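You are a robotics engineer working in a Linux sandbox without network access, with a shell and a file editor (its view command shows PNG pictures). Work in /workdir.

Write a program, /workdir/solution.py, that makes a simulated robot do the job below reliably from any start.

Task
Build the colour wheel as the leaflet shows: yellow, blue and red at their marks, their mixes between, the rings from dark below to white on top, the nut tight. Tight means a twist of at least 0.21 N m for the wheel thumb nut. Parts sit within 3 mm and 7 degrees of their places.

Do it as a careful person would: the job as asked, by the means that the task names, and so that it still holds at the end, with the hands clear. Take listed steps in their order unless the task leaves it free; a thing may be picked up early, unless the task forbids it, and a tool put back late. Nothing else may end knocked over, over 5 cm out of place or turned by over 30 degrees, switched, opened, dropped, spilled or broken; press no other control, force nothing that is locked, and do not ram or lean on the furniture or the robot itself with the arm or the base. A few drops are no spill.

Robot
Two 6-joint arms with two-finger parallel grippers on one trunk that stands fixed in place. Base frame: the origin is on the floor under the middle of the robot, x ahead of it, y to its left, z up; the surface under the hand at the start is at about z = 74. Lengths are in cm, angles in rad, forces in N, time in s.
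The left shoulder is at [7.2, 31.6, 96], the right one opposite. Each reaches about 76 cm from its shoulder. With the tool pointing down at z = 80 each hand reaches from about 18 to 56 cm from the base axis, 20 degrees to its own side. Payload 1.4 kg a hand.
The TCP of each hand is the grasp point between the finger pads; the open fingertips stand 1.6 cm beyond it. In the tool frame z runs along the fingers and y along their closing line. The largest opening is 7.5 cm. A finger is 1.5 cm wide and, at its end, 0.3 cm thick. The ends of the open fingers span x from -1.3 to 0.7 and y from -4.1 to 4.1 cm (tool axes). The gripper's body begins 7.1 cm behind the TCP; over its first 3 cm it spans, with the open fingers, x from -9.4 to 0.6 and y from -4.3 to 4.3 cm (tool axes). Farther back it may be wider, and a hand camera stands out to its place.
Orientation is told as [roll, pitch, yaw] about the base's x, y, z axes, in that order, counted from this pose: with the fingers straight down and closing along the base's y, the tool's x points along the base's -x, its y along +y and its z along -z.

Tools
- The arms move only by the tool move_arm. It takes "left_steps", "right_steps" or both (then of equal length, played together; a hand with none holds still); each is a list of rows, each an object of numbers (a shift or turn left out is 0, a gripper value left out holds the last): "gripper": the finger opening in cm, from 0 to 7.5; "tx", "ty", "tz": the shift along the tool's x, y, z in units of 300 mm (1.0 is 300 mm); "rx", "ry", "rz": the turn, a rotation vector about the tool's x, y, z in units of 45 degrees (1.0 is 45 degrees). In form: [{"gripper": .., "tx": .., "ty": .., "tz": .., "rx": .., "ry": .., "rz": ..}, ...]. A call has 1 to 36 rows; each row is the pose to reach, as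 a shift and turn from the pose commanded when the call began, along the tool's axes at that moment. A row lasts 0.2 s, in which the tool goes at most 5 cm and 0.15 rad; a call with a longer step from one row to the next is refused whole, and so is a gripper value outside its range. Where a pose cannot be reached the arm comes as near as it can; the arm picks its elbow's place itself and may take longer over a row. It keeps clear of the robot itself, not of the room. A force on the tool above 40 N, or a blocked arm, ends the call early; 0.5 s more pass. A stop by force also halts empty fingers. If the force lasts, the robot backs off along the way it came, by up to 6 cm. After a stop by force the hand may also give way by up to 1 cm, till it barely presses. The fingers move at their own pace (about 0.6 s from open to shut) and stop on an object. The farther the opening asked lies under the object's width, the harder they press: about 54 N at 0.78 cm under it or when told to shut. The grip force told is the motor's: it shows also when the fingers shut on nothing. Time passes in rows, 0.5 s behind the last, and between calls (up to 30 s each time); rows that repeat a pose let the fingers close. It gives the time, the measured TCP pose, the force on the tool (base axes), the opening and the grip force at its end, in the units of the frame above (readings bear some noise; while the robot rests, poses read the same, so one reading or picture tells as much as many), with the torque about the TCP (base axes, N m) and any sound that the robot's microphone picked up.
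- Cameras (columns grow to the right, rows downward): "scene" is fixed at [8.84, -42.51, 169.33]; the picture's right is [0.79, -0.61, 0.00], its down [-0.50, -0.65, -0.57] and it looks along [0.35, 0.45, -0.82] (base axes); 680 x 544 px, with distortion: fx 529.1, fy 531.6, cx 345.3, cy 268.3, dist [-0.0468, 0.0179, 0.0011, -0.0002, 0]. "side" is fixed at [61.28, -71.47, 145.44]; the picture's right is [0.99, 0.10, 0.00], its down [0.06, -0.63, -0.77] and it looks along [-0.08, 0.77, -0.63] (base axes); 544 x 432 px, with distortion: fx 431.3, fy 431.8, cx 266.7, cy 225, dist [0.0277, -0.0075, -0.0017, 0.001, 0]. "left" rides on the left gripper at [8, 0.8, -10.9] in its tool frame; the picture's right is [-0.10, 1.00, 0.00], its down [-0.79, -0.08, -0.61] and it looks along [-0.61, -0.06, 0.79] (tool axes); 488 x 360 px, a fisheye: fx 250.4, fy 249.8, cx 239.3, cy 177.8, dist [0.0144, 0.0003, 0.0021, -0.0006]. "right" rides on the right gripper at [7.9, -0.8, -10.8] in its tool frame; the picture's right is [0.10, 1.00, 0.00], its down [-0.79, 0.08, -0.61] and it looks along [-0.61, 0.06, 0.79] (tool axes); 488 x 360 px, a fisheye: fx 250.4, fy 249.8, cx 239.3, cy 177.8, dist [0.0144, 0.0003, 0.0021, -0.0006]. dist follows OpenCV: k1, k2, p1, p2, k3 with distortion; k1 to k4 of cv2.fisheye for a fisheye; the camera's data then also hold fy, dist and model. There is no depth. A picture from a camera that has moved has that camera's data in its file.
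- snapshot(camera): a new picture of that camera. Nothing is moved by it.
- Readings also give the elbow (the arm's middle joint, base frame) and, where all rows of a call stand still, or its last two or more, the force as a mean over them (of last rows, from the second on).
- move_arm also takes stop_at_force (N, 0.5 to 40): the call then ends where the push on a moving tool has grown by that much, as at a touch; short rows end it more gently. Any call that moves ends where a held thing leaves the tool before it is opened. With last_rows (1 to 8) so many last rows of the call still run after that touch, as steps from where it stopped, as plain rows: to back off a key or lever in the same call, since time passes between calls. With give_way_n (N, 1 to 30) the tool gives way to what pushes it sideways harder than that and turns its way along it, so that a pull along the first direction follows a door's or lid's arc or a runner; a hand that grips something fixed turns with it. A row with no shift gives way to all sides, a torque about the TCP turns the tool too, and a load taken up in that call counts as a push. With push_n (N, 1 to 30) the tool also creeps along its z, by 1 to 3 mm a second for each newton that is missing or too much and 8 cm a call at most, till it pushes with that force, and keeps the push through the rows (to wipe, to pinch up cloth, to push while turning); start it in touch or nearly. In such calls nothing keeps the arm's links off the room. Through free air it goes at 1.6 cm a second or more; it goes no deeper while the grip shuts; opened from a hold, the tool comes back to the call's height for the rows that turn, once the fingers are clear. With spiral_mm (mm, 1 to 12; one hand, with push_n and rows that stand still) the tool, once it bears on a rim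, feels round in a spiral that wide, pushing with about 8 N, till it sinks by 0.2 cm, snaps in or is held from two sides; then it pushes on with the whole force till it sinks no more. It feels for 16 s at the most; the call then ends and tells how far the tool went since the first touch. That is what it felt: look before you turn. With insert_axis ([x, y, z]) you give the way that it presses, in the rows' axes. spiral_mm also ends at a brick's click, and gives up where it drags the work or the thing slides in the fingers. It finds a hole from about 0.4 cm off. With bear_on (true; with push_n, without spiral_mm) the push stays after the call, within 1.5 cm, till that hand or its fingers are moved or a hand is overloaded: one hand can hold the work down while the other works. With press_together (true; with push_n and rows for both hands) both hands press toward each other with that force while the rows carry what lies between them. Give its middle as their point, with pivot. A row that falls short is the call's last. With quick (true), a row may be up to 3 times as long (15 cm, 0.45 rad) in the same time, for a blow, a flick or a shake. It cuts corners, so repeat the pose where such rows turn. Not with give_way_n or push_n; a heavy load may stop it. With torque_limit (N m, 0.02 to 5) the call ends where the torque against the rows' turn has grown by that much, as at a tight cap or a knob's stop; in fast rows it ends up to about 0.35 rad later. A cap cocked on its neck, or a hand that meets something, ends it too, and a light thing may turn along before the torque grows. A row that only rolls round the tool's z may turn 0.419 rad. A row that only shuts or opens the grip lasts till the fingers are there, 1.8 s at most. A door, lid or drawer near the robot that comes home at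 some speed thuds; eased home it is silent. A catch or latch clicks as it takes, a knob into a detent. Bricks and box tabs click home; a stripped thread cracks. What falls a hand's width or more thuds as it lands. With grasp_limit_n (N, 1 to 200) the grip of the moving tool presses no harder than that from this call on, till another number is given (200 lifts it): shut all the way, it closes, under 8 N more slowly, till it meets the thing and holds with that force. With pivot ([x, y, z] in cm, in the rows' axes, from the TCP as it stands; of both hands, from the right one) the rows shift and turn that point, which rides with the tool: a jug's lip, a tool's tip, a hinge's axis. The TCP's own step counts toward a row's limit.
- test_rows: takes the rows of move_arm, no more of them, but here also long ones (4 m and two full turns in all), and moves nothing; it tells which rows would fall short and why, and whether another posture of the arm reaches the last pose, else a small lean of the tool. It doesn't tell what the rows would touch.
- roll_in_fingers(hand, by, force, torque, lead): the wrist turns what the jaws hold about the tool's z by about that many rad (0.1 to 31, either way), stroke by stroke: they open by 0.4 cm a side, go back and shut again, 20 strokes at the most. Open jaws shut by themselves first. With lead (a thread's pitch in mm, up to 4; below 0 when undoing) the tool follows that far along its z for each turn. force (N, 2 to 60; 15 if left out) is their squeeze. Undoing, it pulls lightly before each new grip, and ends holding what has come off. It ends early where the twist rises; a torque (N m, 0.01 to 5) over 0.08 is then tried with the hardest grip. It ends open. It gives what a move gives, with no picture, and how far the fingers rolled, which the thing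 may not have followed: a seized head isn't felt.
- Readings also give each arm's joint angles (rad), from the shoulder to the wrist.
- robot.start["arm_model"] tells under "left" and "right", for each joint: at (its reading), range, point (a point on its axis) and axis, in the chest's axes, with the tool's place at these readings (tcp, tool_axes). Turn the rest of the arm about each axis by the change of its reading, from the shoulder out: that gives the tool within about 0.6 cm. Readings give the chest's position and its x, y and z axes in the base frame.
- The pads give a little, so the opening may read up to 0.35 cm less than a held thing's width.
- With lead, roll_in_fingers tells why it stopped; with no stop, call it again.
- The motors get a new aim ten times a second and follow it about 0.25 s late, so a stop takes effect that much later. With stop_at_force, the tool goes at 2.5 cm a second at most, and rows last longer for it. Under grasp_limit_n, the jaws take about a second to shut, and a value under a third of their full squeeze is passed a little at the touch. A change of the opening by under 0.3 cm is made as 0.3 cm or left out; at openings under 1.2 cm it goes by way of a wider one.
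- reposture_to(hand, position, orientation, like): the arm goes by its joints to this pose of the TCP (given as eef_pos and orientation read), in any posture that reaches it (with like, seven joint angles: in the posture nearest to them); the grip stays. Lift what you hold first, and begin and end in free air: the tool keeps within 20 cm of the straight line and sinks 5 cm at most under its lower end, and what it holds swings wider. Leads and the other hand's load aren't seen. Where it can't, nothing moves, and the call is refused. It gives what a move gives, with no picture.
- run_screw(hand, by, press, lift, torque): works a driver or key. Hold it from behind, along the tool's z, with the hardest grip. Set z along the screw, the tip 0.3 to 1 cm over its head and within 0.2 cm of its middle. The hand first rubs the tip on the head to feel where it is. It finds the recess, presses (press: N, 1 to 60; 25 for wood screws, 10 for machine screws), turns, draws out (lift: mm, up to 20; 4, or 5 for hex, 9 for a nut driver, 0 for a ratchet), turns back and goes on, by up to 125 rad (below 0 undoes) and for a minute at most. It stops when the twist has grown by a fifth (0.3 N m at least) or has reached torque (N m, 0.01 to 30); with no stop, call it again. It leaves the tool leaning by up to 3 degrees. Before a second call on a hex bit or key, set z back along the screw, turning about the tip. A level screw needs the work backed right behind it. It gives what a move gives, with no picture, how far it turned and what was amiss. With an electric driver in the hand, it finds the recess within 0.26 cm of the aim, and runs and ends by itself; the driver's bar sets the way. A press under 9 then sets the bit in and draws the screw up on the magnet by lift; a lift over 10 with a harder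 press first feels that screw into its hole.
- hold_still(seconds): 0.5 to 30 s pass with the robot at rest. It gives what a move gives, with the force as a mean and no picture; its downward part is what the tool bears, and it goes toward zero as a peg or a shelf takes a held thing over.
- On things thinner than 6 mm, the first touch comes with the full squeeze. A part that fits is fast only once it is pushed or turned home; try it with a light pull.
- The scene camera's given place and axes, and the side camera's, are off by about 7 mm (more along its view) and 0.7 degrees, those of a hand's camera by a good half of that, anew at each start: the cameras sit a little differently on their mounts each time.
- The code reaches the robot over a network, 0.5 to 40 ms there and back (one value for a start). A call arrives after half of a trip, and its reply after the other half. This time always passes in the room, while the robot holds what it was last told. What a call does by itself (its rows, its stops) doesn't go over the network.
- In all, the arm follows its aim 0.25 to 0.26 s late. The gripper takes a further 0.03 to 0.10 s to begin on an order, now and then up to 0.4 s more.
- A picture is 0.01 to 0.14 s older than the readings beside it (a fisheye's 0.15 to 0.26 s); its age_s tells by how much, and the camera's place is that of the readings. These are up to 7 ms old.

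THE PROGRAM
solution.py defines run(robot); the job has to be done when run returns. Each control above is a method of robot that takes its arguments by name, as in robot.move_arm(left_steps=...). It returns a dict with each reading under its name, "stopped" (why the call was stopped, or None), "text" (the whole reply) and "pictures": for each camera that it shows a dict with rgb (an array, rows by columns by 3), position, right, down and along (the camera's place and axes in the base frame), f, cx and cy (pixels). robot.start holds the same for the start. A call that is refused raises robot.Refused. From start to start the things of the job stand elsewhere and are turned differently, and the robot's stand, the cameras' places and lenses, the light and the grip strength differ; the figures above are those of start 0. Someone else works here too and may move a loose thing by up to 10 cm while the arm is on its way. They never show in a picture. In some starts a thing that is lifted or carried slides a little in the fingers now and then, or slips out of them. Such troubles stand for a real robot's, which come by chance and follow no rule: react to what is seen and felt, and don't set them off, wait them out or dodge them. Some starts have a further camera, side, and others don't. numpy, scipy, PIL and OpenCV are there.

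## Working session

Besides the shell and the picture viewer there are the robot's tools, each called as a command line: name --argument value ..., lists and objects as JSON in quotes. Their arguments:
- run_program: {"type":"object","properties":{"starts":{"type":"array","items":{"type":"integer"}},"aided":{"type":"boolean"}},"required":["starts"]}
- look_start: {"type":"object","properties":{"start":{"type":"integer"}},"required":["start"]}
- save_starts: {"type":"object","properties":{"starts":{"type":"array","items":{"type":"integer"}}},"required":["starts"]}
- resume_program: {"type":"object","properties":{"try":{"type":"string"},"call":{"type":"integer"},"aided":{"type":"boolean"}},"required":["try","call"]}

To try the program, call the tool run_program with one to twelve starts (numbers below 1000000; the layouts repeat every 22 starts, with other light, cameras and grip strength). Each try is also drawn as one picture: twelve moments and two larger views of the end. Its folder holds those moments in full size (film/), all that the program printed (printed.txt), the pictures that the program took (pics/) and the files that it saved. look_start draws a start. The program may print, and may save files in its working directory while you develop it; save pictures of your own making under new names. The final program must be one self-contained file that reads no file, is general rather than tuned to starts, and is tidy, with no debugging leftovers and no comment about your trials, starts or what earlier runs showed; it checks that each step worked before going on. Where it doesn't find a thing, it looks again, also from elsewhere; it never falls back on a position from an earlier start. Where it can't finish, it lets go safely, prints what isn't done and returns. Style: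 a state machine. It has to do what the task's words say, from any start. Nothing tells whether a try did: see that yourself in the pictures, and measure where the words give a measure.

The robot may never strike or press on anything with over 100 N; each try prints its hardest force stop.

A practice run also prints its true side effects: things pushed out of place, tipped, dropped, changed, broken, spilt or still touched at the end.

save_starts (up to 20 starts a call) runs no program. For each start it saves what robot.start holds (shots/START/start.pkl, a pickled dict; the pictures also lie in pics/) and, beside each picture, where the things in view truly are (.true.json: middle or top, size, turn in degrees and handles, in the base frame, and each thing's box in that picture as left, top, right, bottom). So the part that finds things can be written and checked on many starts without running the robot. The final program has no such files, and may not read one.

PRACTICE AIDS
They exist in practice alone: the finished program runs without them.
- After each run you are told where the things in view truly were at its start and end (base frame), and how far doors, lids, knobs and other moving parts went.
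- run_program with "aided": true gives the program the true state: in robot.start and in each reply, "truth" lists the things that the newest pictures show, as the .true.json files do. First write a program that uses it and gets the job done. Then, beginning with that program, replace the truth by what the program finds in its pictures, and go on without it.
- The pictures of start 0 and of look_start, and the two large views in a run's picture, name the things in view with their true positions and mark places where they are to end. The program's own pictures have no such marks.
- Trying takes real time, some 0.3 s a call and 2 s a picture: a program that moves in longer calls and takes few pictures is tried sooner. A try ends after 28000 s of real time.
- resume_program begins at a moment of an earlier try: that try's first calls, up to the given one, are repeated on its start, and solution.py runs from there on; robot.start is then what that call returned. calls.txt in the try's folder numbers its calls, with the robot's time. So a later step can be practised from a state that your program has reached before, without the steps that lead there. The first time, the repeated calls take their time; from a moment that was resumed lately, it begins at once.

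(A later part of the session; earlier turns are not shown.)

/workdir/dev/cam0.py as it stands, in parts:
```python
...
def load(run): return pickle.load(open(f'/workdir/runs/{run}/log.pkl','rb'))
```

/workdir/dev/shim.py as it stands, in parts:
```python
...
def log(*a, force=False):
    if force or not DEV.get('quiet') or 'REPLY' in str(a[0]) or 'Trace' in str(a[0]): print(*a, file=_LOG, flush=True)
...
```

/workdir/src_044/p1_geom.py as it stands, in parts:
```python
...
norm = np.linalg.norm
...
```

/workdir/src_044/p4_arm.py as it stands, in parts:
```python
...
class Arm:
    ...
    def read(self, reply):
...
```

```bash
cd /workdir; awk '/S return_wheel/{f=1} f{print; n++} n>70{exit}' runs/044_start12/log.txt | cut -c1-200; cat dev/show.py
```

```text
S return_wheel None c838 t2061 a1 
  c839 l n14 at [45.59 16.14 87.98] miss [ 0.   -0.02 -0.05 -0.17 -0.08  0.13] op7.50 tw-0.03
   #251 wheel 0.65/352 [-0.11  0.04  0.07  0.18  0.17 -0.7 ] 
  c841 l n11 at [45.35 16.2  81.04] miss [-0.14  0.   -0.06 -0.12  0.05  0.23] op7.50 tw-0.03
  c842 grip (0,) op4.28 57.0
  c843 l n6 at [45.63 16.39 81.13] miss [-2.16  0.21  0.02  1.49  4.75  0.53] F [ 6.   -0.03  5.25] op4.26 tw0.25
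   #252 wheel 0.71/311 [-0.15  0.04  0.14  0.11 -0.23  0.81] 
  c845 l n8 at [45.91 16.29 81.16] miss [-4.18  0.17  0.05  1.89  8.75 -0.25] F [ 6.   -0.18  5.25] op4.28 tw0.45
   #253 wheel 0.72/306 [-0.09  0.01  0.14 -0.09 -0.42 -0.09] 
  c847 l n11 at [46.14 16.32 81.13] miss [-6.25  0.24  0.02  3.25 12.93 -0.88] F [ 6.   -0.11  5.25] op4.28 tw0.23
   #254 wheel 0.68/300 [-0.1   0.02  0.1   0.03 -0.57  0.16] 
  c849 l n13 at [46.44 16.32 81.14] miss [-8.25  0.31  0.03  4.31 17.39 -1.93] F [ 6.   -0.15  5.25] op4.29 tw0.03
   #255 wheel 0.68/318 [-0.11  0.04  0.11  0.02 -0.71  0.12] 
  c851 l n3 at [45.95 16.18 81.08] miss [-0.48 -0.14 -0.06  0.06  1.01 -0.37] op4.29 tw0.05
  c852 grip (7.5,) op7.49 0.2
  c853 l n12 at [46.7  16.32 88.67] miss [-0.01  0.01 -0.34 -0.02  0.35  0.1 ] op7.49 tw-0.02
   #256 wheel 0.63/354 [-0.33 -0.28  0.1   0.09  0.13 -0.82] 
S choose None c854 t2094 a1 
S return_wheel None c854 t2094 a2 
  c855 l n9 at [45.72 16.14 87.86] miss [-0.04  0.01 -0.18  0.02  0.22  0.04] op7.49 tw0.00
   #257 wheel 0.63/359 [-0.17  0.11  0.08  0.18  0.26  0.03] 
  c857 l n11 at [45.49 16.02 81.09] miss [-0.11 -0.21 -0.02  0.03  0.16  0.11] op7.49 tw-0.02
  c858 grip (0,) op4.28 56.9
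  c859 l n5 at [45.83 16.33 81.11] miss [-2.07  0.12 -0.    1.29  4.35  0.63] F [ 6.   -0.06  5.25] op4.28 tw0.41
   #258 wheel 0.71/308 [-0.16 -0.04  0.17  0.04 -0.3   0.72] 
  c861 l n8 at [46.1  16.33 81.15] miss [-4.1   0.18  0.03  1.74  8.9  -0.16] F [ 6.   -0.15  5.25] op4.26 tw0.41
   #259 wheel 0.71/302 [-0.1   0.    0.18 -0.08 -0.48 -0.07] 
  c863 l n11 at [46.32 16.29 81.13] miss [-6.18  0.2   0.01  3.11 13.02 -0.89] F [ 6.   -0.16  5.25] op4.28 tw0.24
   #260 wheel 0.68/302 [-0.09  0.03  0.14 -0.02 -0.64  0.02] 
  c865 l n13 at [46.62 16.3  81.08] miss [-8.18  0.27 -0.04  4.18 17.37 -1.94] F [ 6.   -0.15  5.25] op4.29 tw0.03
   #261 wheel 0.68/323 [-0.11  0.03  0.1   0.1  -0.75  0.19] 
  c867 l n3 at [46.13 16.21 81.1 ] miss [-0.48 -0.09  0.02 -0.04  1.04 -0.29] op4.29 tw0.09
  c868 grip (7.5,) op7.49 0.1
  c869 l n12 at [46.79 16.47 88.71] miss [ 0.08  0.17 -0.47  0.16  0.36  0.18] op7.49 tw0.04
   #262 wheel 0.64/368 [-0.28 -0.15  0.1   0.18  0.1  -0.8 ] 
S choose None c870 t2127 a2 
S return_wheel None c870 t2127 a3 
  c871 l n9 at [45.88 16.17 87.87] miss [-0.06 -0.08 -0.17  0.24  0.49 -0.05] op7.49 tw-0.02
   #263 wheel 0.65/341 [-0.2  -0.    0.07  0.23  0.35 -0.34] 
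  c873 l n11 at [45.68 16.17 80.91] miss [-0.09 -0.06 -0.2   0.08  0.42  0.31] op7.49 tw0.00
  c874 grip (0,) op4.28 56.7
  c875 l n5 at [45.95 16.35 80.96] miss [-2.12  0.14 -0.15  1.24  4.88  0.31] F [ 6.   -0.06  5.25] op4.26 tw0.41
   #264 wheel 0.72/296 [-0.12 -0.    0.15  0.01 -0.19  0.98] 
  c877 l n8 at [46.27 16.3  80.98] miss [-4.1   0.16 -0.13  1.9   8.86 -0.43] F [ 6.   -0.18  5.25] op4.26 tw0.31
   #265 wheel 0.71/298 [-0.08  0.02  0.13 -0.01 -0.4  -0.04] 
  c879 l n11 at [46.46 16.32 80.93] miss [-6.21  0.24 -0.18  3.25 13.27 -1.16] F [ 6.   -0.16  5.25] op4.28 tw0.19
   #266 wheel 0.69/302 [-0.1   0.02  0.08  0.02 -0.49  0.15] 
  c881 l n13 at [46.74 16.28 80.96] miss [-8.23  0.28 -0.15  4.2  17.18 -2.09] F [ 6.   -0.19  5.25] op4.28 tw0.02
   #267 wheel 0.70/320 [-0.08  0.03  0.11 -0.08 -0.7   0.12] 
  c883 l n3 at [46.31 16.12 80.99] miss [-0.43 -0.16  0.03  0.08  1.07 -0.37] op4.28 tw0.06
  c884 grip (7.5,) op7.47 0.0
  c885 l n12 at [47.02 16.33 88.76] miss [ 0.05  0.06 -0.42  0.17  0.3   0.03] op7.47 tw0.02
   #268 wheel 0.64/369 [-0.33 -0.2   0.09  0.17  0.19 -0.9 ] 
S choose None c886 t2160 a3 
S return_wheel None c886 t2160 a4 
  c887 l n9 at [45.96 16.18 87.99] miss [-0.01 -0.01 -0.05  0.23  0.36  0.2 ] op7.47 tw-0.05
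   #269 wheel 0.65/338 [-0.14  0.08  0.01  0.31  0.39 -0.04] 
  c889 l n11 at [45.72 16.18 80.92] miss [-0.14 -0.08 -0.13  0.18  0.18  0.03] op7.47 tw-0.04
  c890 grip (0,) op4.28 57.0
  c891 l n6 at [46.06 16.33 80.99] miss [-2.11  0.11 -0.06  1.3   4.74  0.18] F [ 6.   -0.09  5.25] op4.26 tw0.37
   #270 wheel 0.71/308 [-0.17 -0.07  0.16  0.04 -0.28  0.73] 
  c893 l n8 at [46.25 16.35 80.97] miss [-4.21  0.18 -0.08  1.94  8.71 -0.31] F [ 6.   -0.14  5.25] op4.26 tw0.30
   #271 wheel 0.71/310 [-0.08  0.01  0.11  0.02 -0.37  0.12] 
  c895 l n11 at [46.56 16.37 81.02] miss [-6.2   0.27 -0.03  3.07 13.06 -1.12] F [ 6.   -0.17  5.25] op4.28 tw0.12
   #272 wheel 0.69/305 [-0.1   0.03  0.15  0.06 -0.61  0.14] 
  c897 l n13 at [46.8  16.41 80.97] miss [-8.27  0.38 -0.09  4.02 17.27 -2.16] F [ 6.   -0.21  5.25] op4.29 tw0.04
   #273 wheel 0.69/322 [-0.1   0.02  0.1   0.03 -0.68  0.15] 
  c899 l n3 at [46.39 16.19 81.  ] miss [-0.41 -0.22  0.03  0.02  0.9  -0.43] op4.29 tw0.04
  c900 grip (7.5,) op7.49 0.0
  c901 l n12 at [47.26 16.29 88.72] miss [ 0.1   0.08 -0.32  0.21  0.02  0.2 ] op7.49 tw0.03
   #274 wheel 0.65/356 [-0.3  -0.37  0.09  0.11  0.18 -0.99] 
# show.py run cols scale idx...   (idx: fit record numbers, or pN for a plain picture by call number)
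exec(open('/workdir/dev/base.py').read())
D=pickle.load(open(f'/workdir/runs/{sys.argv[1]}/rec.pkl','rb'));ims=[];sc=float(sys.argv[3]);WS=wheel_shape()
def pic(i):
    p=dict(D['pics'][i][2]);p['rgb']=cv2.imdecode(np.frombuffer(p['rgb'],np.uint8),1);return View(p)
for a in sys.argv[4:]:
    if a[0]=='p':
        i=min(range(len(D['pics'])),key=lambda i:abs(D['pics'][i][0]-int(a[1:])));ims.append(label(cv2.resize(pic(i).rgb,None,fx=sc,fy=sc,interpolation=cv2.INTER_CUBIC),a));continue
    z=a[0]=='z';r=D['rec'][int(a.lstrip('z'))];v=pic(r['pic']);v.T=r['cam'];v.blind=np.unpackbits(r['blind'])[:v.blind.size].reshape(v.blind.shape).astype(np.float32)
    sh=sum((Part(n).body.moved(Part(n).seat) for n in r['fitted']),WS) if r['name']=='wheel' else Part(r['name']).shape
    im=draw(v,[(sh,r['T'])],sc*(2.5 if z else 1),dim=False)
    if z: im=crop(im,v.project(r['T'][:3,3]),sc*2.5,int(180*sc))
    ims.append(label(im,f"#{a} {r['name']} {r['sup']:.2f}"))
mont(ims,int(sys.argv[2]))
```

```bash
cd /workdir; cat dev/base.py; python - <<'P'
import pickle,numpy as np,glob
np.set_printoptions(precision=2,suppress=True,linewidth=200)
D=pickle.load(open('runs/044_start12/rec.pkl','rb'))
for c in D['cmd']:
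    if 838<c['call']<856 or c['call']<110 and c['force'] is not None and np.linalg.norm(c['force'])>5:
        h=c['hand'];r=c['reply']
        print(c['call'],h,np.array(r[h+'_eef_pos']),'F',np.array(r[h+'_ft_force']),'T',np.array(r[h+'_torque']),'aim-q',(c['aim']-c['q']) if c['aim'] is not None else None)
P
```

```text
import glob
for f in sorted(glob.glob('/workdir/src/p[0-9]*.py')): exec(compile(open(f).read(),f,'exec'))
import pickle,json,time,sys
from PIL import Image
np.set_printoptions(precision=2,suppress=True,linewidth=170)
def readT(r,h): return pose(Rotation.from_euler('xyz',r[h+'_orientation']).as_matrix()@TOOL_DOWN,r[h+'_eef_pos'])
def loadlog(run): return pickle.load(open(f'/workdir/runs/{run}/log.pkl','rb'))
def truth(n): return {t['name'].split()[0]:t for t in json.load(open(f'/workdir/shots/{n}/pics/000_scene.true.json'))['things']}
def draw(v,items,sc=2,box=None,dim=True):
    im=cv2.resize(v.rgb,None,fx=sc,fy=sc,interpolation=cv2.INTER_CUBIC)
    if dim: im[cv2.resize(v.blind,None,fx=sc,fy=sc)>0]//=2
    for sh,T in items:
        e=sh.seen(apply(inv(T),v.eye))
        for u,k in zip(v.project(apply(T,e['point'])),e['kind']):
            cv2.circle(im,tuple(((u+.5)*sc-.5).round().astype(int).tolist()),1,[(0,255,0),(255,0,255),(0,255,255),(255,0,0),(0,0,255)][k],-1)
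    return im
def mont(ims,cols,out='/workdir/v/a.png'):
    h=max(i.shape[0] for i in ims);w=max(i.shape[1] for i in ims);W=np.zeros((h*((len(ims)+cols-1)//cols),w*cols,3),np.uint8)
    for k,i in enumerate(ims): W[h*(k//cols):h*(k//cols)+i.shape[0],w*(k%cols):w*(k%cols)+i.shape[1]]=i
    Image.fromarray(W).save(out)
def crop(im,uv,sc,half=110):
    p=cv2.copyMakeBorder(im,600,600,600,600,cv2.BORDER_CONSTANT);x,y=(np.clip(uv*sc,-300,np.array(im.shape[1::-1])+300)+600).astype(int);return p[y-half:y+half,x-half:x+half].copy()
def label(im,t): cv2.putText(im,t,(2,13),0,.45,(255,255,255),3);cv2.putText(im,t,(2,13),0,.45,(0,0,0),1);return im
66 left [52.48 15.66 81.25] F [ 9.9  0.4 -5.3] T [-0.25  0.05  0.01] aim-q [-0.03 -0.05  0.03  0.08  0.02 -0.01]
68 left [49.96 15.6  81.21] F [10.   1.2 -6.8] T [-0.1  -0.23 -0.03] aim-q [-0.03 -0.05  0.02  0.12  0.05 -0.01]
70 left [47.51 15.68 81.18] F [ 9.2  1.1 -6.6] T [-0.31 -0.19 -0.02] aim-q [-0.03 -0.05  0.02  0.12  0.03  0.01]
72 left [45.07 15.65 81.18] F [ 9.7  1.9 -7.6] T [-0.27 -0.15  0.1 ] aim-q [-0.03 -0.05  0.03  0.1   0.06  0.02]
839 left [45.62 15.96 88.16] F [-0.6 -0.8  0.3] T [ 0.02  0.05 -0.03] aim-q [ 0.01  0.03  0.01 -0.01 -0.02 -0.02]
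841 left [45.38 15.96 81.23] F [ 1.2 -0.1  2. ] T [-0.01  0.06 -0.03] aim-q [ 0.01  0.03  0.   -0.01 -0.02 -0.01]
843 left [45.73 16.08 81.34] F [-11.   -1.1  -1. ] T [ 0.28 -0.19  0.25] aim-q [ 0.04  0.02 -0.07 -0.14 -0.    0.05]
845 left [45.99 16.09 81.32] F [-19.6  -0.4   7.6] T [ 0.6  -0.22  0.45] aim-q [ 0.04  0.04 -0.08 -0.26 -0.01  0.05]
847 left [46.24 16.18 81.26] F [-22.1  -1.4  12. ] T [ 0.68 -0.12  0.23] aim-q [ 0.05  0.05 -0.09 -0.34 -0.05  0.05]
849 left [46.5  16.17 81.18] F [-24.6   0.   13.7] T [ 0.7  -0.22  0.03] aim-q [ 0.06  0.06 -0.09 -0.43 -0.06  0.04]
851 left [46.04 15.99 81.16] F [-6.3 -0.7  4.7] T [ 0.42 -0.31  0.05] aim-q [ 0.02  0.03 -0.03 -0.03 -0.02  0.02]
853 left [46.65 16.23 88.84] F [-1.2  0.3 -1.3] T [ 0.   -0.01 -0.02] aim-q [ 0.01 -0.03 -0.03  0.02 -0.02  0.01]
855 left [45.68 15.7  88.17] F [ 2.2  0.1 -1.5] T [0.02 0.02 0.  ] aim-q [-0.01 -0.03  0.01 -0.01 -0.02 -0.02]
```

```bash
cd /workdir; python dev/show.py 044_start12 2 1.5 251 252 254 255
```

```text
(no output)
```

View /workdir/v/a.png

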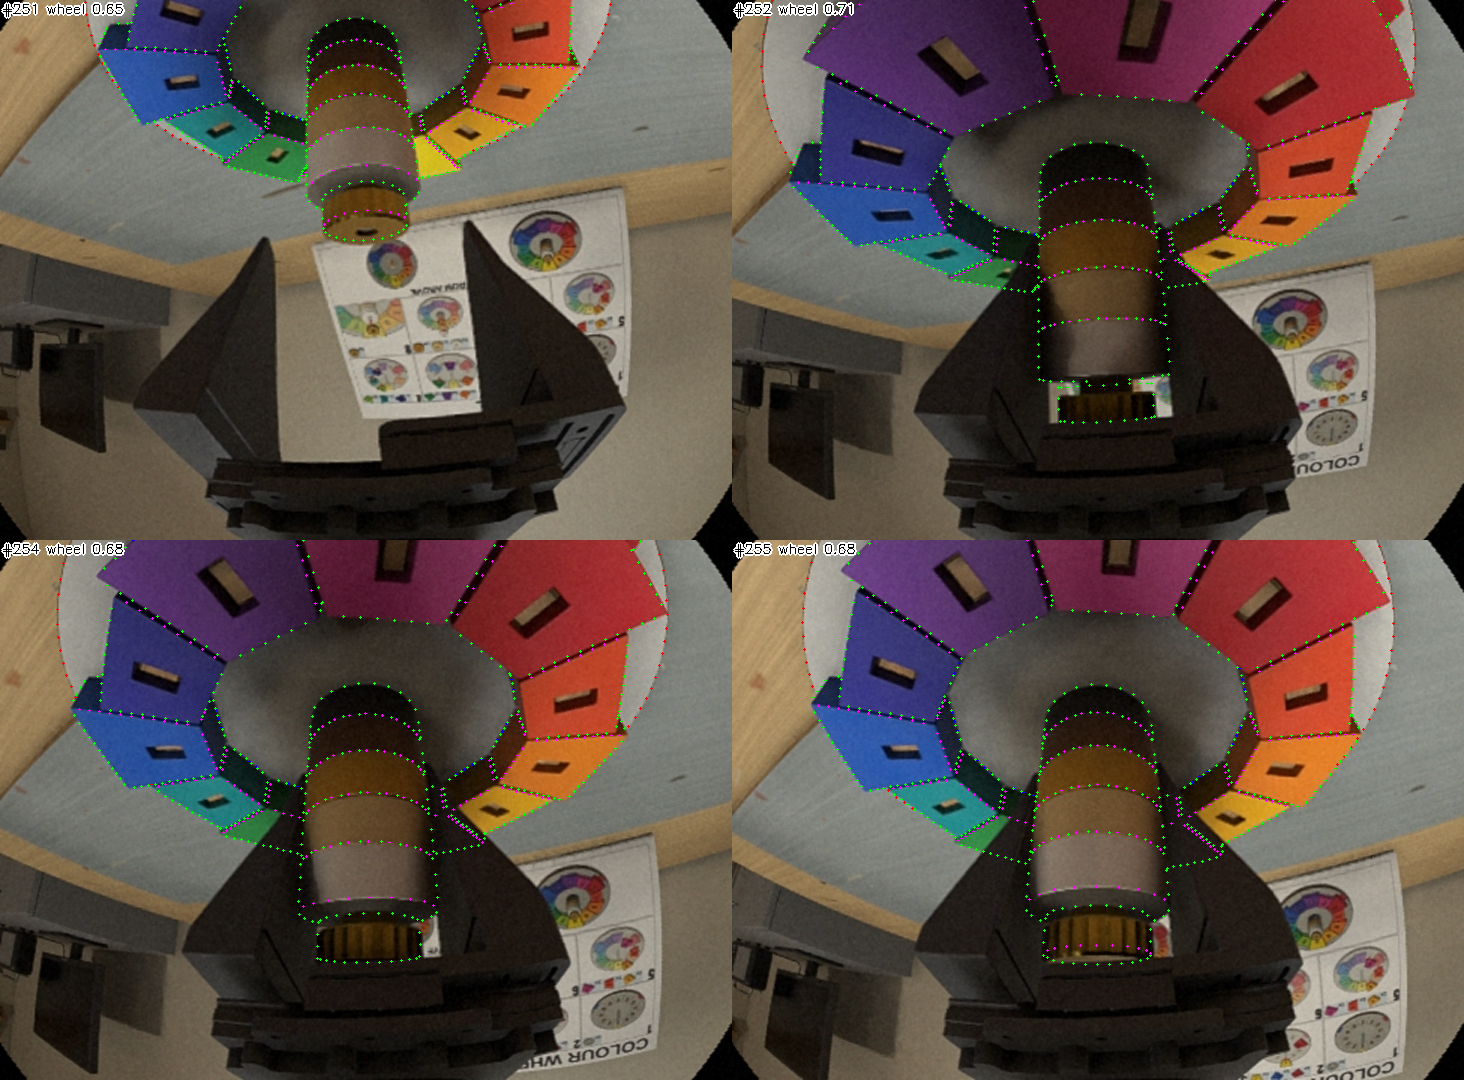

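```bash
cd /workdir; cat > dev/t67.py <<'P'
exec(open('/workdir/dev/base.py').read())
for run in sorted(glob.glob('/workdir/runs/'+sys.argv[1])):
    D=pickle.load(open(run+'/rec.pkl','rb'))
    st=sorted(D['states'].items()); out=[]
    prev=None
    for c in D['cmd']:
        name=[n for k,(n,_) in st if k<c['call']]
        name=name[-1] if name else ''
        h=c['hand'];r=c['reply'];p=np.array(r[h+'_eef_pos'])
        if name in sys.argv[2:] and c['force'] is not None:
            out.append(f"{name[0]}{h[0]} d{(p-prev)[0]:.1f},{(p-prev)[1]:.1f},{(p-prev)[2]:.1f} F{-r[h+'_ft_force'][0]:.0f},{-r[h+'_ft_force'][2]:.0f}")
        prev=p
    print(run.split('/')[-1],' | '.join(out[:9]))
P
python dev/t67.py '0[34][048]_*' return_wheel; python dev/t67.py '044_*' draw_wheel
```

```text
030_start10 
030_start15 
030_start16 
030_start7 
030_start8 
030_start9 
034_start7 
038_start11 
038_start13 
038_start17 
038_start18 
038_start19 
038_start2 
040_start14 
040_start25 
040_start29 
040_start5 
040_start50 
040_start65 
044_start12 
044_start22 
044_start23 
044_start26 
044_start30 
044_start31 
044_start37 
044_start38 
044_start12 
044_start22 
044_start23 
044_start26 
044_start30 
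044_start31 
044_start37 
044_start38 
```

```bash
cd /workdir; cat > dev/t67.py <<'P'
exec(open('/workdir/dev/base.py').read())
for run in sorted(glob.glob('/workdir/runs/'+sys.argv[1])):
    D=pickle.load(open(run+'/rec.pkl','rb'))
    st=[(int(l.split()[3][1:]),l.split()[1]) for l in open(run+'/log.txt') if l.startswith('S ')]; out=[]
    prev=None
    for c in D['cmd']:
        name=[n for k,n in st if k<c['call']]
        name=name[-1] if name else ''
        h=c['hand'];r=c['reply'];p=np.array(r[h+'_eef_pos'])
        if name in sys.argv[2:] and c['force'] is not None:
            out.append(f"{h[0]} d{(p-prev)[0]:.1f},{(p-prev)[2]:.1f} F{-r[h+'_ft_force'][0]:.0f},{-r[h+'_ft_force'][2]:.0f}")
        prev=p
    print(run.split('/')[-1],' | '.join(out[:8]))
P
python dev/t67.py '0[34][048]_*' return_wheel; python dev/t67.py '044_*' draw_wheel
```

```text
030_start10 r d6.4,-0.0 F13,2 | r d2.0,0.0 F13,0 | r d0.6,-0.0 F16,-1
030_start15 r d4.8,-0.1 F15,-1 | r d1.7,0.0 F17,-3 | r d2.6,0.1 F15,-0
030_start16 r d7.0,0.2 F16,0 | r d1.9,0.0 F16,-1 | r d1.8,0.1 F16,-2
030_start7 r d6.7,-0.0 F14,-0 | r d1.8,-0.0 F16,-1 | r d2.2,0.0 F17,-0
030_start8 l d5.5,0.1 F15,-0 | l d1.1,0.0 F17,-3 | l d1.6,-0.0 F19,-3
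030_start9 l d6.4,0.2 F14,-1 | l d1.0,0.0 F19,-5 | l d2.1,0.0 F18,-4
034_start7 
038_start11 l d0.5,0.1 F12,0 | l d0.2,-0.1 F20,-5 | l d3.3,0.0 F14,-2 | l d1.4,-0.0 F15,-1 | l d1.6,-0.0 F19,-3 | l d2.4,0.0 F18,-3
038_start13 l d0.5,0.1 F11,-0 | l d0.2,0.1 F18,-8 | l d0.3,-0.0 F22,-12 | l d5.6,-0.0 F12,-1 | l d0.2,0.0 F18,-6 | l d0.2,0.1 F22,-8 | l d0.3,0.2 F10,2 | l d0.2,0.1 F18,-5
038_start17 l d0.5,0.1 F12,-0 | l d0.3,-0.1 F19,-8 | l d0.2,-0.1 F24,-10 | l d4.3,0.1 F16,-4 | l d0.2,-0.1 F21,-8 | l d3.1,0.1 F18,-5 | l d1.1,0.0 F18,-4
038_start18 l d0.4,0.1 F11,-0 | l d0.3,-0.1 F18,-5 | l d3.1,0.1 F14,-2 | l d1.5,-0.0 F16,-3 | l d2.2,0.0 F16,-2 | l d1.5,-0.0 F18,-4 | l d0.8,0.0 F19,-3
038_start19 r d0.6,0.1 F11,4 | r d1.4,0.0 F13,0 | r d1.6,0.0 F15,0 | r d2.3,0.0 F14,-0 | r d2.0,0.0 F14,1 | r d2.1,0.1 F17,-0
038_start2 r d0.4,0.1 F11,4 | r d1.5,0.1 F14,1 | r d2.7,0.0 F11,3 | r d0.9,0.1 F16,-1 | r d1.5,0.1 F20,-2 | r d2.4,0.0 F16,0 | r d0.5,0.1 F17,-1
040_start14 r d0.5,0.2 F12,2 | r d0.2,-0.0 F19,-4 | r d2.9,0.0 F15,-3 | r d1.5,0.0 F17,-4 | r d2.3,0.0 F19,-3 | r d2.3,0.1 F19,-1
040_start25 l d0.6,0.1 F12,1 | l d0.3,-0.1 F19,-5 | l d4.1,0.1 F12,-0 | l d0.2,-0.1 F18,-4 | l d3.1,0.1 F15,-1 | l d0.9,-0.0 F14,-2 | l d0.1,-0.1 F20,-3 | l d1.4,0.1 F15,-2
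040_start29 r d0.6,0.1 F10,3 | r d0.3,-0.1 F17,-3 | r d3.8,0.1 F10,1 | r d0.2,-0.1 F18,-2 | r d2.6,0.0 F17,-1 | r d2.0,0.0 F18,-1
040_start5 l d0.5,0.1 F11,3 | l d0.2,0.0 F19,-3 | l d4.6,0.0 F7,3 | l d0.2,0.0 F17,-1 | l d1.2,0.0 F20,-5 | l d2.6,0.0 F16,-2
040_start50 l d0.3,0.2 F11,2 | l d0.3,0.1 F18,-4 | l d3.9,0.0 F11,0 | l d0.2,0.0 F18,-3 | l d4.1,0.0 F9,3
040_start65 l d0.6,0.1 F12,3 | l d0.2,-0.0 F18,-2 | l d2.6,0.0 F18,-2 | l d2.0,-0.0 F19,-2 | l d2.0,0.0 F17,-2 | l d2.0,0.0 F17,-2 | l d0.6,0.0 F17,0
044_start12 l d0.3,0.1 F11,1 | l d0.3,-0.0 F20,-8 | l d0.2,-0.1 F22,-12 | l d0.3,-0.1 F25,-14 | l d0.5,0.1 F12,-1 | l d0.3,-0.0 F18,-7 | l d0.2,-0.0 F21,-11 | l d0.3,-0.1 F24,-14
044_start22 l d0.4,0.1 F11,-1 | l d0.2,-0.1 F19,-9 | l d0.3,-0.1 F23,-14 | l d4.1,0.1 F15,-6 | l d1.7,-0.0 F16,-5 | l d2.2,0.0 F16,-4 | l d0.9,0.0 F16,-5
044_start23 
044_start26 l d0.3,0.1 F11,1 | l d0.2,0.0 F19,-4 | l d4.1,0.0 F11,1 | l d0.2,-0.0 F17,-4 | l d3.6,0.1 F11,0 | l d1.3,0.1 F15,-1 | l d0.1,-0.0 F16,-2
044_start30 l d0.3,0.0 F12,2 | l d0.2,0.1 F18,-5 | l d3.2,0.0 F15,-2 | l d0.2,0.0 F21,-5 | l d2.4,0.1 F17,-3 | l d2.4,0.0 F16,-2 | l d0.6,0.0 F15,-3
044_start31 l d0.5,0.1 F11,2 | l d0.2,0.0 F18,-6 | l d3.9,0.0 F11,-0 | l d0.2,0.0 F19,-6 | l d0.2,0.1 F22,-7 | l d2.9,0.0 F22,-4 | l d2.7,0.0 F18,-4
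044_start37 r d0.5,0.1 F11,2 | r d0.3,-0.1 F18,-4 | r d3.3,0.1 F12,-0 | r d0.2,-0.1 F19,-5 | r d2.4,0.0 F18,-4 | r d2.2,0.0 F19,-2
044_start38 r d0.6,0.2 F12,1 | r d1.2,0.0 F16,-1 | r d0.2,0.0 F21,-7 | r d4.8,0.0 F11,0 | r d0.1,0.0 F20,-3 | r d1.4,0.0 F19,-5 | r d3.1,0.1 F16,-2
044_start12 l d-1.2,0.1 F-10,5 | l d-2.5,-0.0 F-10,7 | l d-2.5,-0.0 F-9,7 | l d-2.4,0.0 F-10,8
044_start22 l d-0.9,0.2 F-10,6 | l d-2.5,-0.1 F-10,6 | l d-2.5,-0.0 F-9,7 | l d-2.4,-0.0 F-10,7 | l d-1.5,-0.0 F-9,6
044_start23 l d-0.8,0.3 F-11,4 | l d-2.5,-0.0 F-10,5 | l d-2.4,-0.0 F-9,6 | l d-2.4,-0.0 F-10,6 | l d-1.9,0.0 F-10,6
044_start26 l d-0.8,0.1 F-11,5 | l d-2.2,-0.0 F-10,6 | l d-2.5,0.0 F-11,5 | l d-2.4,-0.0 F-10,6 | l d-2.5,0.0 F-9,6
044_start30 l d-0.8,0.0 F-10,5 | l d-2.3,-0.1 F-10,6 | l d-2.5,0.0 F-10,6 | l d-2.4,-0.0 F-11,5 | l d-1.5,-0.0 F-10,7
044_start31 l d-1.0,-0.1 F-10,6 | l d-2.5,0.0 F-11,6 | l d-2.2,-0.0 F-9,7 | l d-2.7,-0.0 F-10,6 | l d-2.3,0.0 F-9,7
044_start37 r d-0.7,0.2 F-11,5 | r d-2.6,-0.0 F-10,4 | r d-2.4,-0.0 F-10,6 | r d-2.4,0.0 F-10,5 | r d-0.8,-0.0 F-10,5
044_start38 r d-0.9,0.0 F-10,7 | r d-2.8,-0.0 F-9,6 | r d-2.0,0.0 F-10,6 | r d-2.6,0.0 F-10,6 | r d-2.5,0.0 F-9,6
```

```bash
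cd /workdir; for r in runs/02[12]_* runs/030_* runs/038_* runs/040_* runs/044_*; do grep -B3 -A1 "REPLY" $r/log.txt | grep -E "REPLY|^S |  c[0-9]" | awk -v r=$(basename $r) '/REPLY/{print r, prev2, "|", prev, "|", $0; getline; print "      ", $0} {prev2=prev; prev=substr($0,1,45)}' | cut -c1-260; done | grep -A1 -i -E "left|slip|thud|lost" | head -90
```

```text
021_start0   c599 l n24 at [43.66 16.46 87.54] miss [ 0. |   c600 grip (0,) op3.03 54.2 |   REPLY move_arm stopped in row 5 (left hand): the torque grew by the amount asked; the commanded pose is now the measured one []
         c601 l n24 at [43.5  16.74 87.51] miss [ -0.21  -0.06  -0.14   0.69  -0.72 118.87] F [-0. -0. -1.] op3.03 tw0.00
021_start0   c611 l n4 at [43.76 16.56 87.74] miss [ 0.1 |   c612 grip (0,) op3.09 53.8 |   REPLY move_arm stopped in row 6 (left hand): the torque grew by the amount asked; the commanded pose is now the measured one []
         c613 l n24 at [43.68 16.9  87.74] miss [ -0.04  -0.19  -0.01  -0.02  -0.21 118.15] F [-0. -0. -1.] op3.09 tw-0.09
021_start0   c659 l n24 at [43.74 16.38 87.18] miss [ 0. |   c660 grip (0,) op3.03 53.9 |   REPLY move_arm stopped in row 8 (left hand): the torque grew by the amount asked; the commanded pose is now the measured one []
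         c661 l n24 at [43.49 16.75 87.21] miss [ -0.23  -0.02  -0.1    0.58  -0.35 111.43] F [-0. -0. -1.] op3.03 tw-0.06
021_start0   c671 l n5 at [43.8  16.42 87.39] miss [ 0.1 |   c672 grip (0,) op3.09 54.5 |   REPLY move_arm stopped in row 7 (left hand): the torque grew by the amount asked; the commanded pose is now the measured one []
         c673 l n24 at [43.64 16.81 87.37] miss [ -0.13  -0.25  -0.02  -0.03  -0.29 112.97] F [-0. -0. -1.] op3.09 tw0.01
021_start0   c683 l n5 at [43.79 16.69 87.28] miss [ 0.1 |   c684 grip (0,) op3.03 53.8 |   REPLY move_arm stopped in row 7 (left hand): the torque grew by the amount asked; the commanded pose is now the measured one []
         c685 l n24 at [43.73 16.9  87.26] miss [ -0.03  -0.15  -0.09  -0.02  -0.26 116.73] F [-0. -0. -1.] op3.03 tw-0.02
021_start0   c695 l n5 at [43.86 16.65 87.37] miss [ 0.1 |   c696 grip (0,) op3.09 54.2 |   REPLY move_arm stopped in row 6 (left hand): the torque grew by the amount asked; the commanded pose is now the measured one []
         c697 l n24 at [43.78 16.9  87.43] miss [ -0.03  -0.23   0.01  -0.05  -0.35 119.75] F [-0. -0. -1.] op3.09 tw0.00
021_start0   c731 l n24 at [43.98 16.28 87.22] miss [ 0. |   c732 grip (0,) op3.03 54.1 |   REPLY move_arm stopped in row 6 (left hand): the torque grew by the amount asked; the commanded pose is now the measured one []
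         c733 l n24 at [43.59 16.72 87.15] miss [ -0.19   0.02  -0.04   0.71  -0.76 118.71] F [-0. -0. -1.] op3.03 tw0.00
021_start0   c743 l n4 at [43.95 16.45 87.14] miss [ 0.3 |   c744 grip (0,) op3.09 53.4 |   REPLY move_arm stopped in row 9 (left hand): the torque grew by the amount asked; the commanded pose is now the measured one []
         c745 l n24 at [43.75 16.86 87.14] miss [ -0.03  -0.2   -0.11  -0.04  -0.13 106.86] F [-0. -0. -1.] op3.09 tw-0.09
021_start0   c755 l n6 at [43.95 16.76 87.14] miss [ 0.2 |   c756 grip (0,) op3.00 53.9 |   REPLY move_arm stopped in row 6 (left hand): the torque grew by the amount asked; the commanded pose is now the measured one []
         c757 l n24 at [43.91 16.95 87.21] miss [  0.08  -0.12  -0.01  -0.26  -0.41 120.24] F [-0. -0. -1.] op3.00 tw0.02
021_start0   c767 l n4 at [43.71 16.6  87.05] miss [ 0.1 |   c768 grip (0,) op3.09 54.1 |   REPLY move_arm stopped in row 5 (left hand): the torque grew by the amount asked; the commanded pose is now the measured one []
         c769 l n24 at [43.69 16.79 87.04] miss [ -0.02  -0.23  -0.16   0.1   -0.28 119.2 ] F [-0. -0. -1.] op3.09 tw-0.04
021_start0   c779 l n4 at [43.99 16.66 87.24] miss [ 0.2 |   c780 grip (0,) op3.09 53.7 |   REPLY move_arm stopped in row 6 (left hand): the torque grew by the amount asked; the commanded pose is now the measured one []
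         c781 l n24 at [43.83 16.9  87.26] miss [ -0.01  -0.17  -0.03   0.3   -0.33 117.87] F [-0. -0. -1.] op3.09 tw0.04
021_start0   c791 l n4 at [44.03 16.66 87.23] miss [ 0.3 |   c792 grip (0,) op3.03 53.3 |   REPLY move_arm stopped in row 14 (left hand): the torque grew by the amount asked; the commanded pose is now the measured one []
         c793 l n24 at [43.87 16.86 87.16] miss [ 0.1  -0.21 -0.04 -0.79 -0.09 84.73] F [-0. -0. -1.] op3.00 tw-0.45
--
021_start21   c478 l n11 at [65.23 48.34 76.25] miss [ 0. |   c479 grip (0, 15) op4.96 15.6 |   REPLY move_arm stopped in row 5 (left hand): the held thing left the tool; the commanded pose is now the measured one []
         c480 l n6 at [65.41 48.54 76.67] miss [ 0.25  0.12 -2.1   0.05 -0.36 -0.17] op3.92 tw0.03
021_start21   c706 l n24 at [43.29  1.35 87.8 ] miss [-0. |   c707 grip (0,) op3.03 59.8 |   REPLY move_arm stopped in row 6 (left hand): the torque grew by the amount asked; the commanded pose is now the measured one []
         c708 l n24 at [43.35  1.63 87.78] miss [ -0.24  -0.11  -0.    -0.01  -0.52 117.95] F [-0. -0. -1.] op3.03 tw0.00
021_start21   c718 l n4 at [43.47  1.69 87.83] miss [-0.  |   c719 grip (0,) op3.07 59.8 |   REPLY move_arm stopped in row 7 (left hand): the torque grew by the amount asked; the commanded pose is now the measured one []
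         c720 l n24 at [43.61  1.7  87.92] miss [ -0.14  -0.25   0.11  -0.62   0.06 118.68] F [-0. -0. -1.] op3.07 tw-0.09
021_start21   c802 l n24 at [43.46  1.4  87.23] miss [ 0. |   c803 grip (0,) op3.00 60.0 |   REPLY move_arm stopped in row 8 (left hand): the torque grew by the amount asked; the commanded pose is now the measured one []
         c804 l n24 at [43.51  1.68 87.33] miss [ -0.2   -0.04   0.1    0.46  -0.23 116.57] F [-0. -0. -1.] op3.00 tw-0.06
021_start21   c814 l n4 at [43.56  1.78 87.19] miss [ 0.0 |   c815 grip (0,) op3.07 59.8 |   REPLY move_arm stopped in row 24 (left hand): the held thing left the tool; the commanded pose is now the measured one []
         c816 l n24 at [44.53  0.34 87.83] miss [ 0.73 -1.66  0.54 -4.28 -0.86 18.85] F [-0. -0. -1.] op0.00 tw0.05
--
021_start4   c816 l n24 at [43.38  7.68 87.28] miss [-0. |   c817 grip (0,) op3.00 58.9 |   REPLY move_arm stopped in row 6 (left hand): the torque grew by the amount asked; the commanded pose is now the measured one []
         c818 l n24 at [43.42  7.76 87.3 ] miss [ -0.15  -0.08   0.11   0.08  -0.1  118.4 ] F [-0. -0. -1.] op3.00 tw-0.03
022_start24  |   c29 l n13 at [52.03 11.07 93.84] miss [-0.1 |   REPLY move_arm None ['the left forearm leant on something, up to 8 N']
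         c32 l n38 at [ 23.16  50.18 100.19] miss [ 0.16 -0.82  0.19 -0.66  0.25 -1.36] op7.50 tw-0.05
022_start24 S choose red c33 t85 a0  | S calibrate red c33 t85 a1  |   REPLY move_arm None ['the left forearm leant on something, up to 6 N']
         c34 r n29 at [40.92 -5.08 90.21] miss [-0.18 -0.13 -0.59 -0.49  0.69 -0.24] op7.50 tw0.02
022_start24 S calibrate red c33 t85 a1  |   c34 r n29 at [40.92 -5.08 90.21] miss [-0.1 |   REPLY move_arm None ['the left forearm leant on something, up to 6 N']
         c37 r n17 at [47.51 -6.24 92.77] miss [-0.03  0.08 -0.11 -0.14 -0.12 -0.07] op7.50 tw-0.04
022_start24   c34 r n29 at [40.92 -5.08 90.21] miss [-0.1 |   c37 r n17 at [47.51 -6.24 92.77] miss [-0.0 |   REPLY move_arm None ['the left forearm leant on something, up to 6 N']
         c39 r n9 at [ 52.84 -15.43  91.61] miss [ 0.15 -0.08 -0.36 -0.12 -0.33 -0.08] op7.50 tw0.01
022_start24   c37 r n17 at [47.51 -6.24 92.77] miss [-0.0 |   c39 r n9 at [ 52.84 -15.43  91.61] miss [ 0 |   REPLY move_arm None ['the left forearm leant on something, up to 6 N']
         c41 r n12 at [ 48.77 -10.79  88.47] miss [-0.1  -0.09 -0.35 -0.24  0.6  -0.09] op7.50 tw0.02
022_start24   c39 r n9 at [ 52.84 -15.43  91.61] miss [ 0 |   c41 r n12 at [ 48.77 -10.79  88.47] miss [- |   REPLY move_arm None ['the left forearm leant on something, up to 6 N']
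         c43 r n24 at [49.09 -0.73 90.09] miss [ 0.01 -0.12 -0.17 -0.1   0.02 -0.09] op7.50 tw0.03
022_start24   c41 r n12 at [ 48.77 -10.79  88.47] miss [- |   c43 r n24 at [49.09 -0.73 90.09] miss [ 0.0 |   REPLY move_arm None ['the left forearm leant on something, up to 6 N']
         REPLY move_arm None ['the left forearm leant on something, up to 6 N']
022_start24   REPLY move_arm None ['the left forearm lean |   c46 r n37 at [ 50.29 -17.9   89.78] miss [- |   REPLY move_arm None ['the left forearm leant on something, up to 5 N']
         c48 r n16 at [ 46.17 -13.7   82.77] miss [-0.12 -0.12 -0.12 -0.13  0.54  0.02] op7.50 tw0.05
022_start24   c46 r n37 at [ 50.29 -17.9   89.78] miss [- |   c48 r n16 at [ 46.17 -13.7   82.77] miss [- |   REPLY move_arm None ['the left forearm leant on something, up to 5 N']
         c50 r n13 at [46.84 -4.23 94.66] miss [-0.1  -0.21 -0.26 -0.18  0.04 -0.03] op7.50 tw0.02
022_start24   c48 r n16 at [ 46.17 -13.7   82.77] miss [- |   c50 r n13 at [46.84 -4.23 94.66] miss [-0.1 |   REPLY move_arm None ['the left forearm leant on something, up to 6 N']
         c52 r n12 at [51.61  1.08 90.35] miss [ 0.09  0.05  0.21  0.08 -0.24  0.06] op7.50 tw0.06
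022_start24   c50 r n13 at [46.84 -4.23 94.66] miss [-0.1 |   c52 r n12 at [51.61  1.08 90.35] miss [ 0.0 |   REPLY move_arm None ['the left forearm leant on something, up to 6 N']
         c54 r n23 at [37.65 -8.77 89.76] miss [ 0.   -0.13  0.37  0.26 -0.12  0.05] op7.50 tw-0.01
022_start24   c52 r n12 at [51.61  1.08 90.35] miss [ 0.0 |   c54 r n23 at [37.65 -8.77 89.76] miss [ 0.  |   REPLY move_arm None ['the left forearm leant on something, up to 5 N']
         c56 r n17 at [39.83  3.75 89.07] miss [ 0.06 -0.11 -0.16  0.16  0.28 -0.05] op7.50 tw0.01
022_start24   c54 r n23 at [37.65 -8.77 89.76] miss [ 0.  |   c56 r n17 at [39.83  3.75 89.07] miss [ 0.0 |   REPLY move_arm None ['the left forearm leant on something, up to 5 N']
         c58 r n26 at [ 22.99 -50.87 100.05] miss [-0.01  0.13  0.05  0.13  0.26  0.14] op7.50 tw-0.01
022_start24 S choose red c59 t155 a0  | S draw_wheel red c59 t155 a1  |   REPLY move_arm None ['the left forearm leant on something, up to 5 N']
         c60 r n30 at [54.07 -2.09 88.02] miss [ 0.04 -0.06 -0.01  0.    0.07 -0.04] op7.50 tw0.01
022_start24 S draw_wheel red c59 t155 a1  |   c60 r n30 at [54.07 -2.09 88.02] miss [ 0.0 |   REPLY move_arm None ['the left forearm leant on something, up to 4 N']
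         c62 r n11 at [53.89 -2.18 80.95] miss [-0.01  0.   -0.11  0.06  0.12 -0.  ] op7.50 tw0.05
022_start24   c60 r n30 at [54.07 -2.09 88.02] miss [ 0.0 |   c62 r n11 at [53.89 -2.18 80.95] miss [-0.0 |   REPLY move_arm None ['the left forearm leant on something, up to 5 N']
         c63 grip (0,) op0.95 57.6
022_start24   c62 r n11 at [53.89 -2.18 80.95] miss [-0.0 |   c63 grip (0,) op0.95 57.6 |   REPLY move_arm None ['the left forearm leant on something, up to 6 N']
         c64 r n16 at [44.86 -3.23 80.87] miss [ 1.85 -1.04 -0.19  1.13 -2.67 -5.52] F [-6.  0.  3.] op0.98 tw-0.11
022_start24   c63 grip (0,) op0.95 57.6 |   c64 r n16 at [44.86 -3.23 80.87] miss [ 1.8 |   REPLY move_arm None ['the left forearm leant on something, up to 6 N']
         c65 r n8 at [42.25 -2.76 80.84] miss [ 1.09 -1.61 -0.22 -0.38 -0.61 -3.19] F [-6.  0.  3.] op0.98 tw-0.19
022_start24   c64 r n16 at [44.86 -3.23 80.87] miss [ 1.8 |   c65 r n8 at [42.25 -2.76 80.84] miss [ 1.09 |   REPLY move_arm None ['the left forearm leant on something, up to 6 N']
         c66 r n5 at [42.2  -2.66 80.95] miss [ 0.29 -2.09 -0.1  -1.78  1.18 -3.19] F [-6.  0.  3.] op0.98 tw-0.11
022_start24   c65 r n8 at [42.25 -2.76 80.84] miss [ 1.09 |   c66 r n5 at [42.2  -2.66 80.95] miss [ 0.29 |   REPLY move_arm None ['the left forearm leant on something, up to 7 N']
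         c67 r n3 at [42.36 -2.87 80.96] miss [ 0.16 -0.21  0.01 -0.12 -0.12 -0.48] op0.98 tw-0.10
022_start24   c66 r n5 at [42.2  -2.66 80.95] miss [ 0.29 |   c67 r n3 at [42.36 -2.87 80.96] miss [ 0.16 |   REPLY move_arm None ['the left forearm leant on something, up to 8 N']
         c68 grip (7.5,) op7.48 0.0
022_start24   c67 r n3 at [42.36 -2.87 80.96] miss [ 0.16 |   c68 grip (7.5,) op7.48 0.0 |   REPLY move_arm None ['the left forearm leant on something, up to 6 N']
         c69 r n12 at [41.97 -2.3  88.8 ] miss [ 0.02 -0.09 -0.21 -0.15  0.41  0.33] op7.48 tw-0.02
022_start24 S choose red c70 t184 a1  | S inspect red c70 t184 a2  |   REPLY move_arm None ['the left forearm leant on something, up to 5 N']
         c71 r n19 at [ 34.8  -25.04  86.83] miss [-0.17  0.18 -0.41 -0.11  0.92 -0.07] op7.48 tw0.03
022_start24 S decide red c72 t191 a2  | S pick red c72 t191 a2 right cost3.1 lean15 f |   REPLY move_arm None ['the left forearm leant on something, up to 4 N']
         c73 r n23 at [ 36.22 -24.36  79.85] miss [ 0.02  0.11 -0.14  0.02  0.43  0.37] op6.16 tw-0.02
022_start24 S pick red c72 t191 a2 right cost3.1 lean15 f |   c73 r n23 at [ 36.22 -24.36  79.85] miss [  |   REPLY move_arm None ['the left forearm leant on something, up to 5 N']
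         c75 r n11 at [ 36.08 -24.59  75.89] miss [-0.24 -0.02 -0.29  0.04  0.22  0.  ] op6.16 tw0.06
022_start24   c73 r n23 at [ 36.22 -24.36  79.85] miss [  |   c75 r n11 at [ 36.08 -24.59  75.89] miss [- |   REPLY move_arm None ['the left forearm leant on something, up to 5 N']
         c76 r n12 at [ 36.24 -24.56  76.34] miss [-0.31 -0.01 -0.15  0.06  0.66  0.  ] op6.16 tw0.02
```

```bash
cd /workdir; python - <<'P'
import glob
for f in sorted(glob.glob('runs/02[12]_*/log.txt')+glob.glob('runs/03[08]_*/log.txt')+glob.glob('runs/04[04]_*/log.txt')):
    L=open(f).read().split('\n');st=''
    for i,l in enumerate(L):
        if l.startswith('S '): st=l[:30]
        if 'held thing left' in l: print(f.split('/')[1],st,'|',l.split('stopped in')[1][:8],L[i+1][:40])
P
```

```text
021_start21 S pick vermilion c474 t1179 a2 |  row 5 (   c480 l n6 at [65.41 48.54 76.67] miss 
021_start21 S run_nut nut c813 t2106 a14  |  row 24    c816 l n24 at [44.53  0.34 87.83] miss
030_start10 S fit_block blue c111 t280 a1  |  row 8 (   c112 l n41 at [42.27 46.74 91.13] miss
030_start15 S fit_ring sand c515 t1363 a1  |  row 11    c516 l n16 at [48.73  8.22 86.73] miss
030_start8 S fit_block red c79 t201 a3  |  row 9 (   c80 r n41 at [ 44.27 -14.28  91.87] mi
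040_start25 S pick teal c251 t676 a1 right |  row 10    c256 r n6 at [ 52.7  -14.77  80.18] mi
040_start5 S fit_nut nut c784 t2050 a1  |  row 14    c785 r n21 at [50.66 -3.83 86.6 ] miss
```

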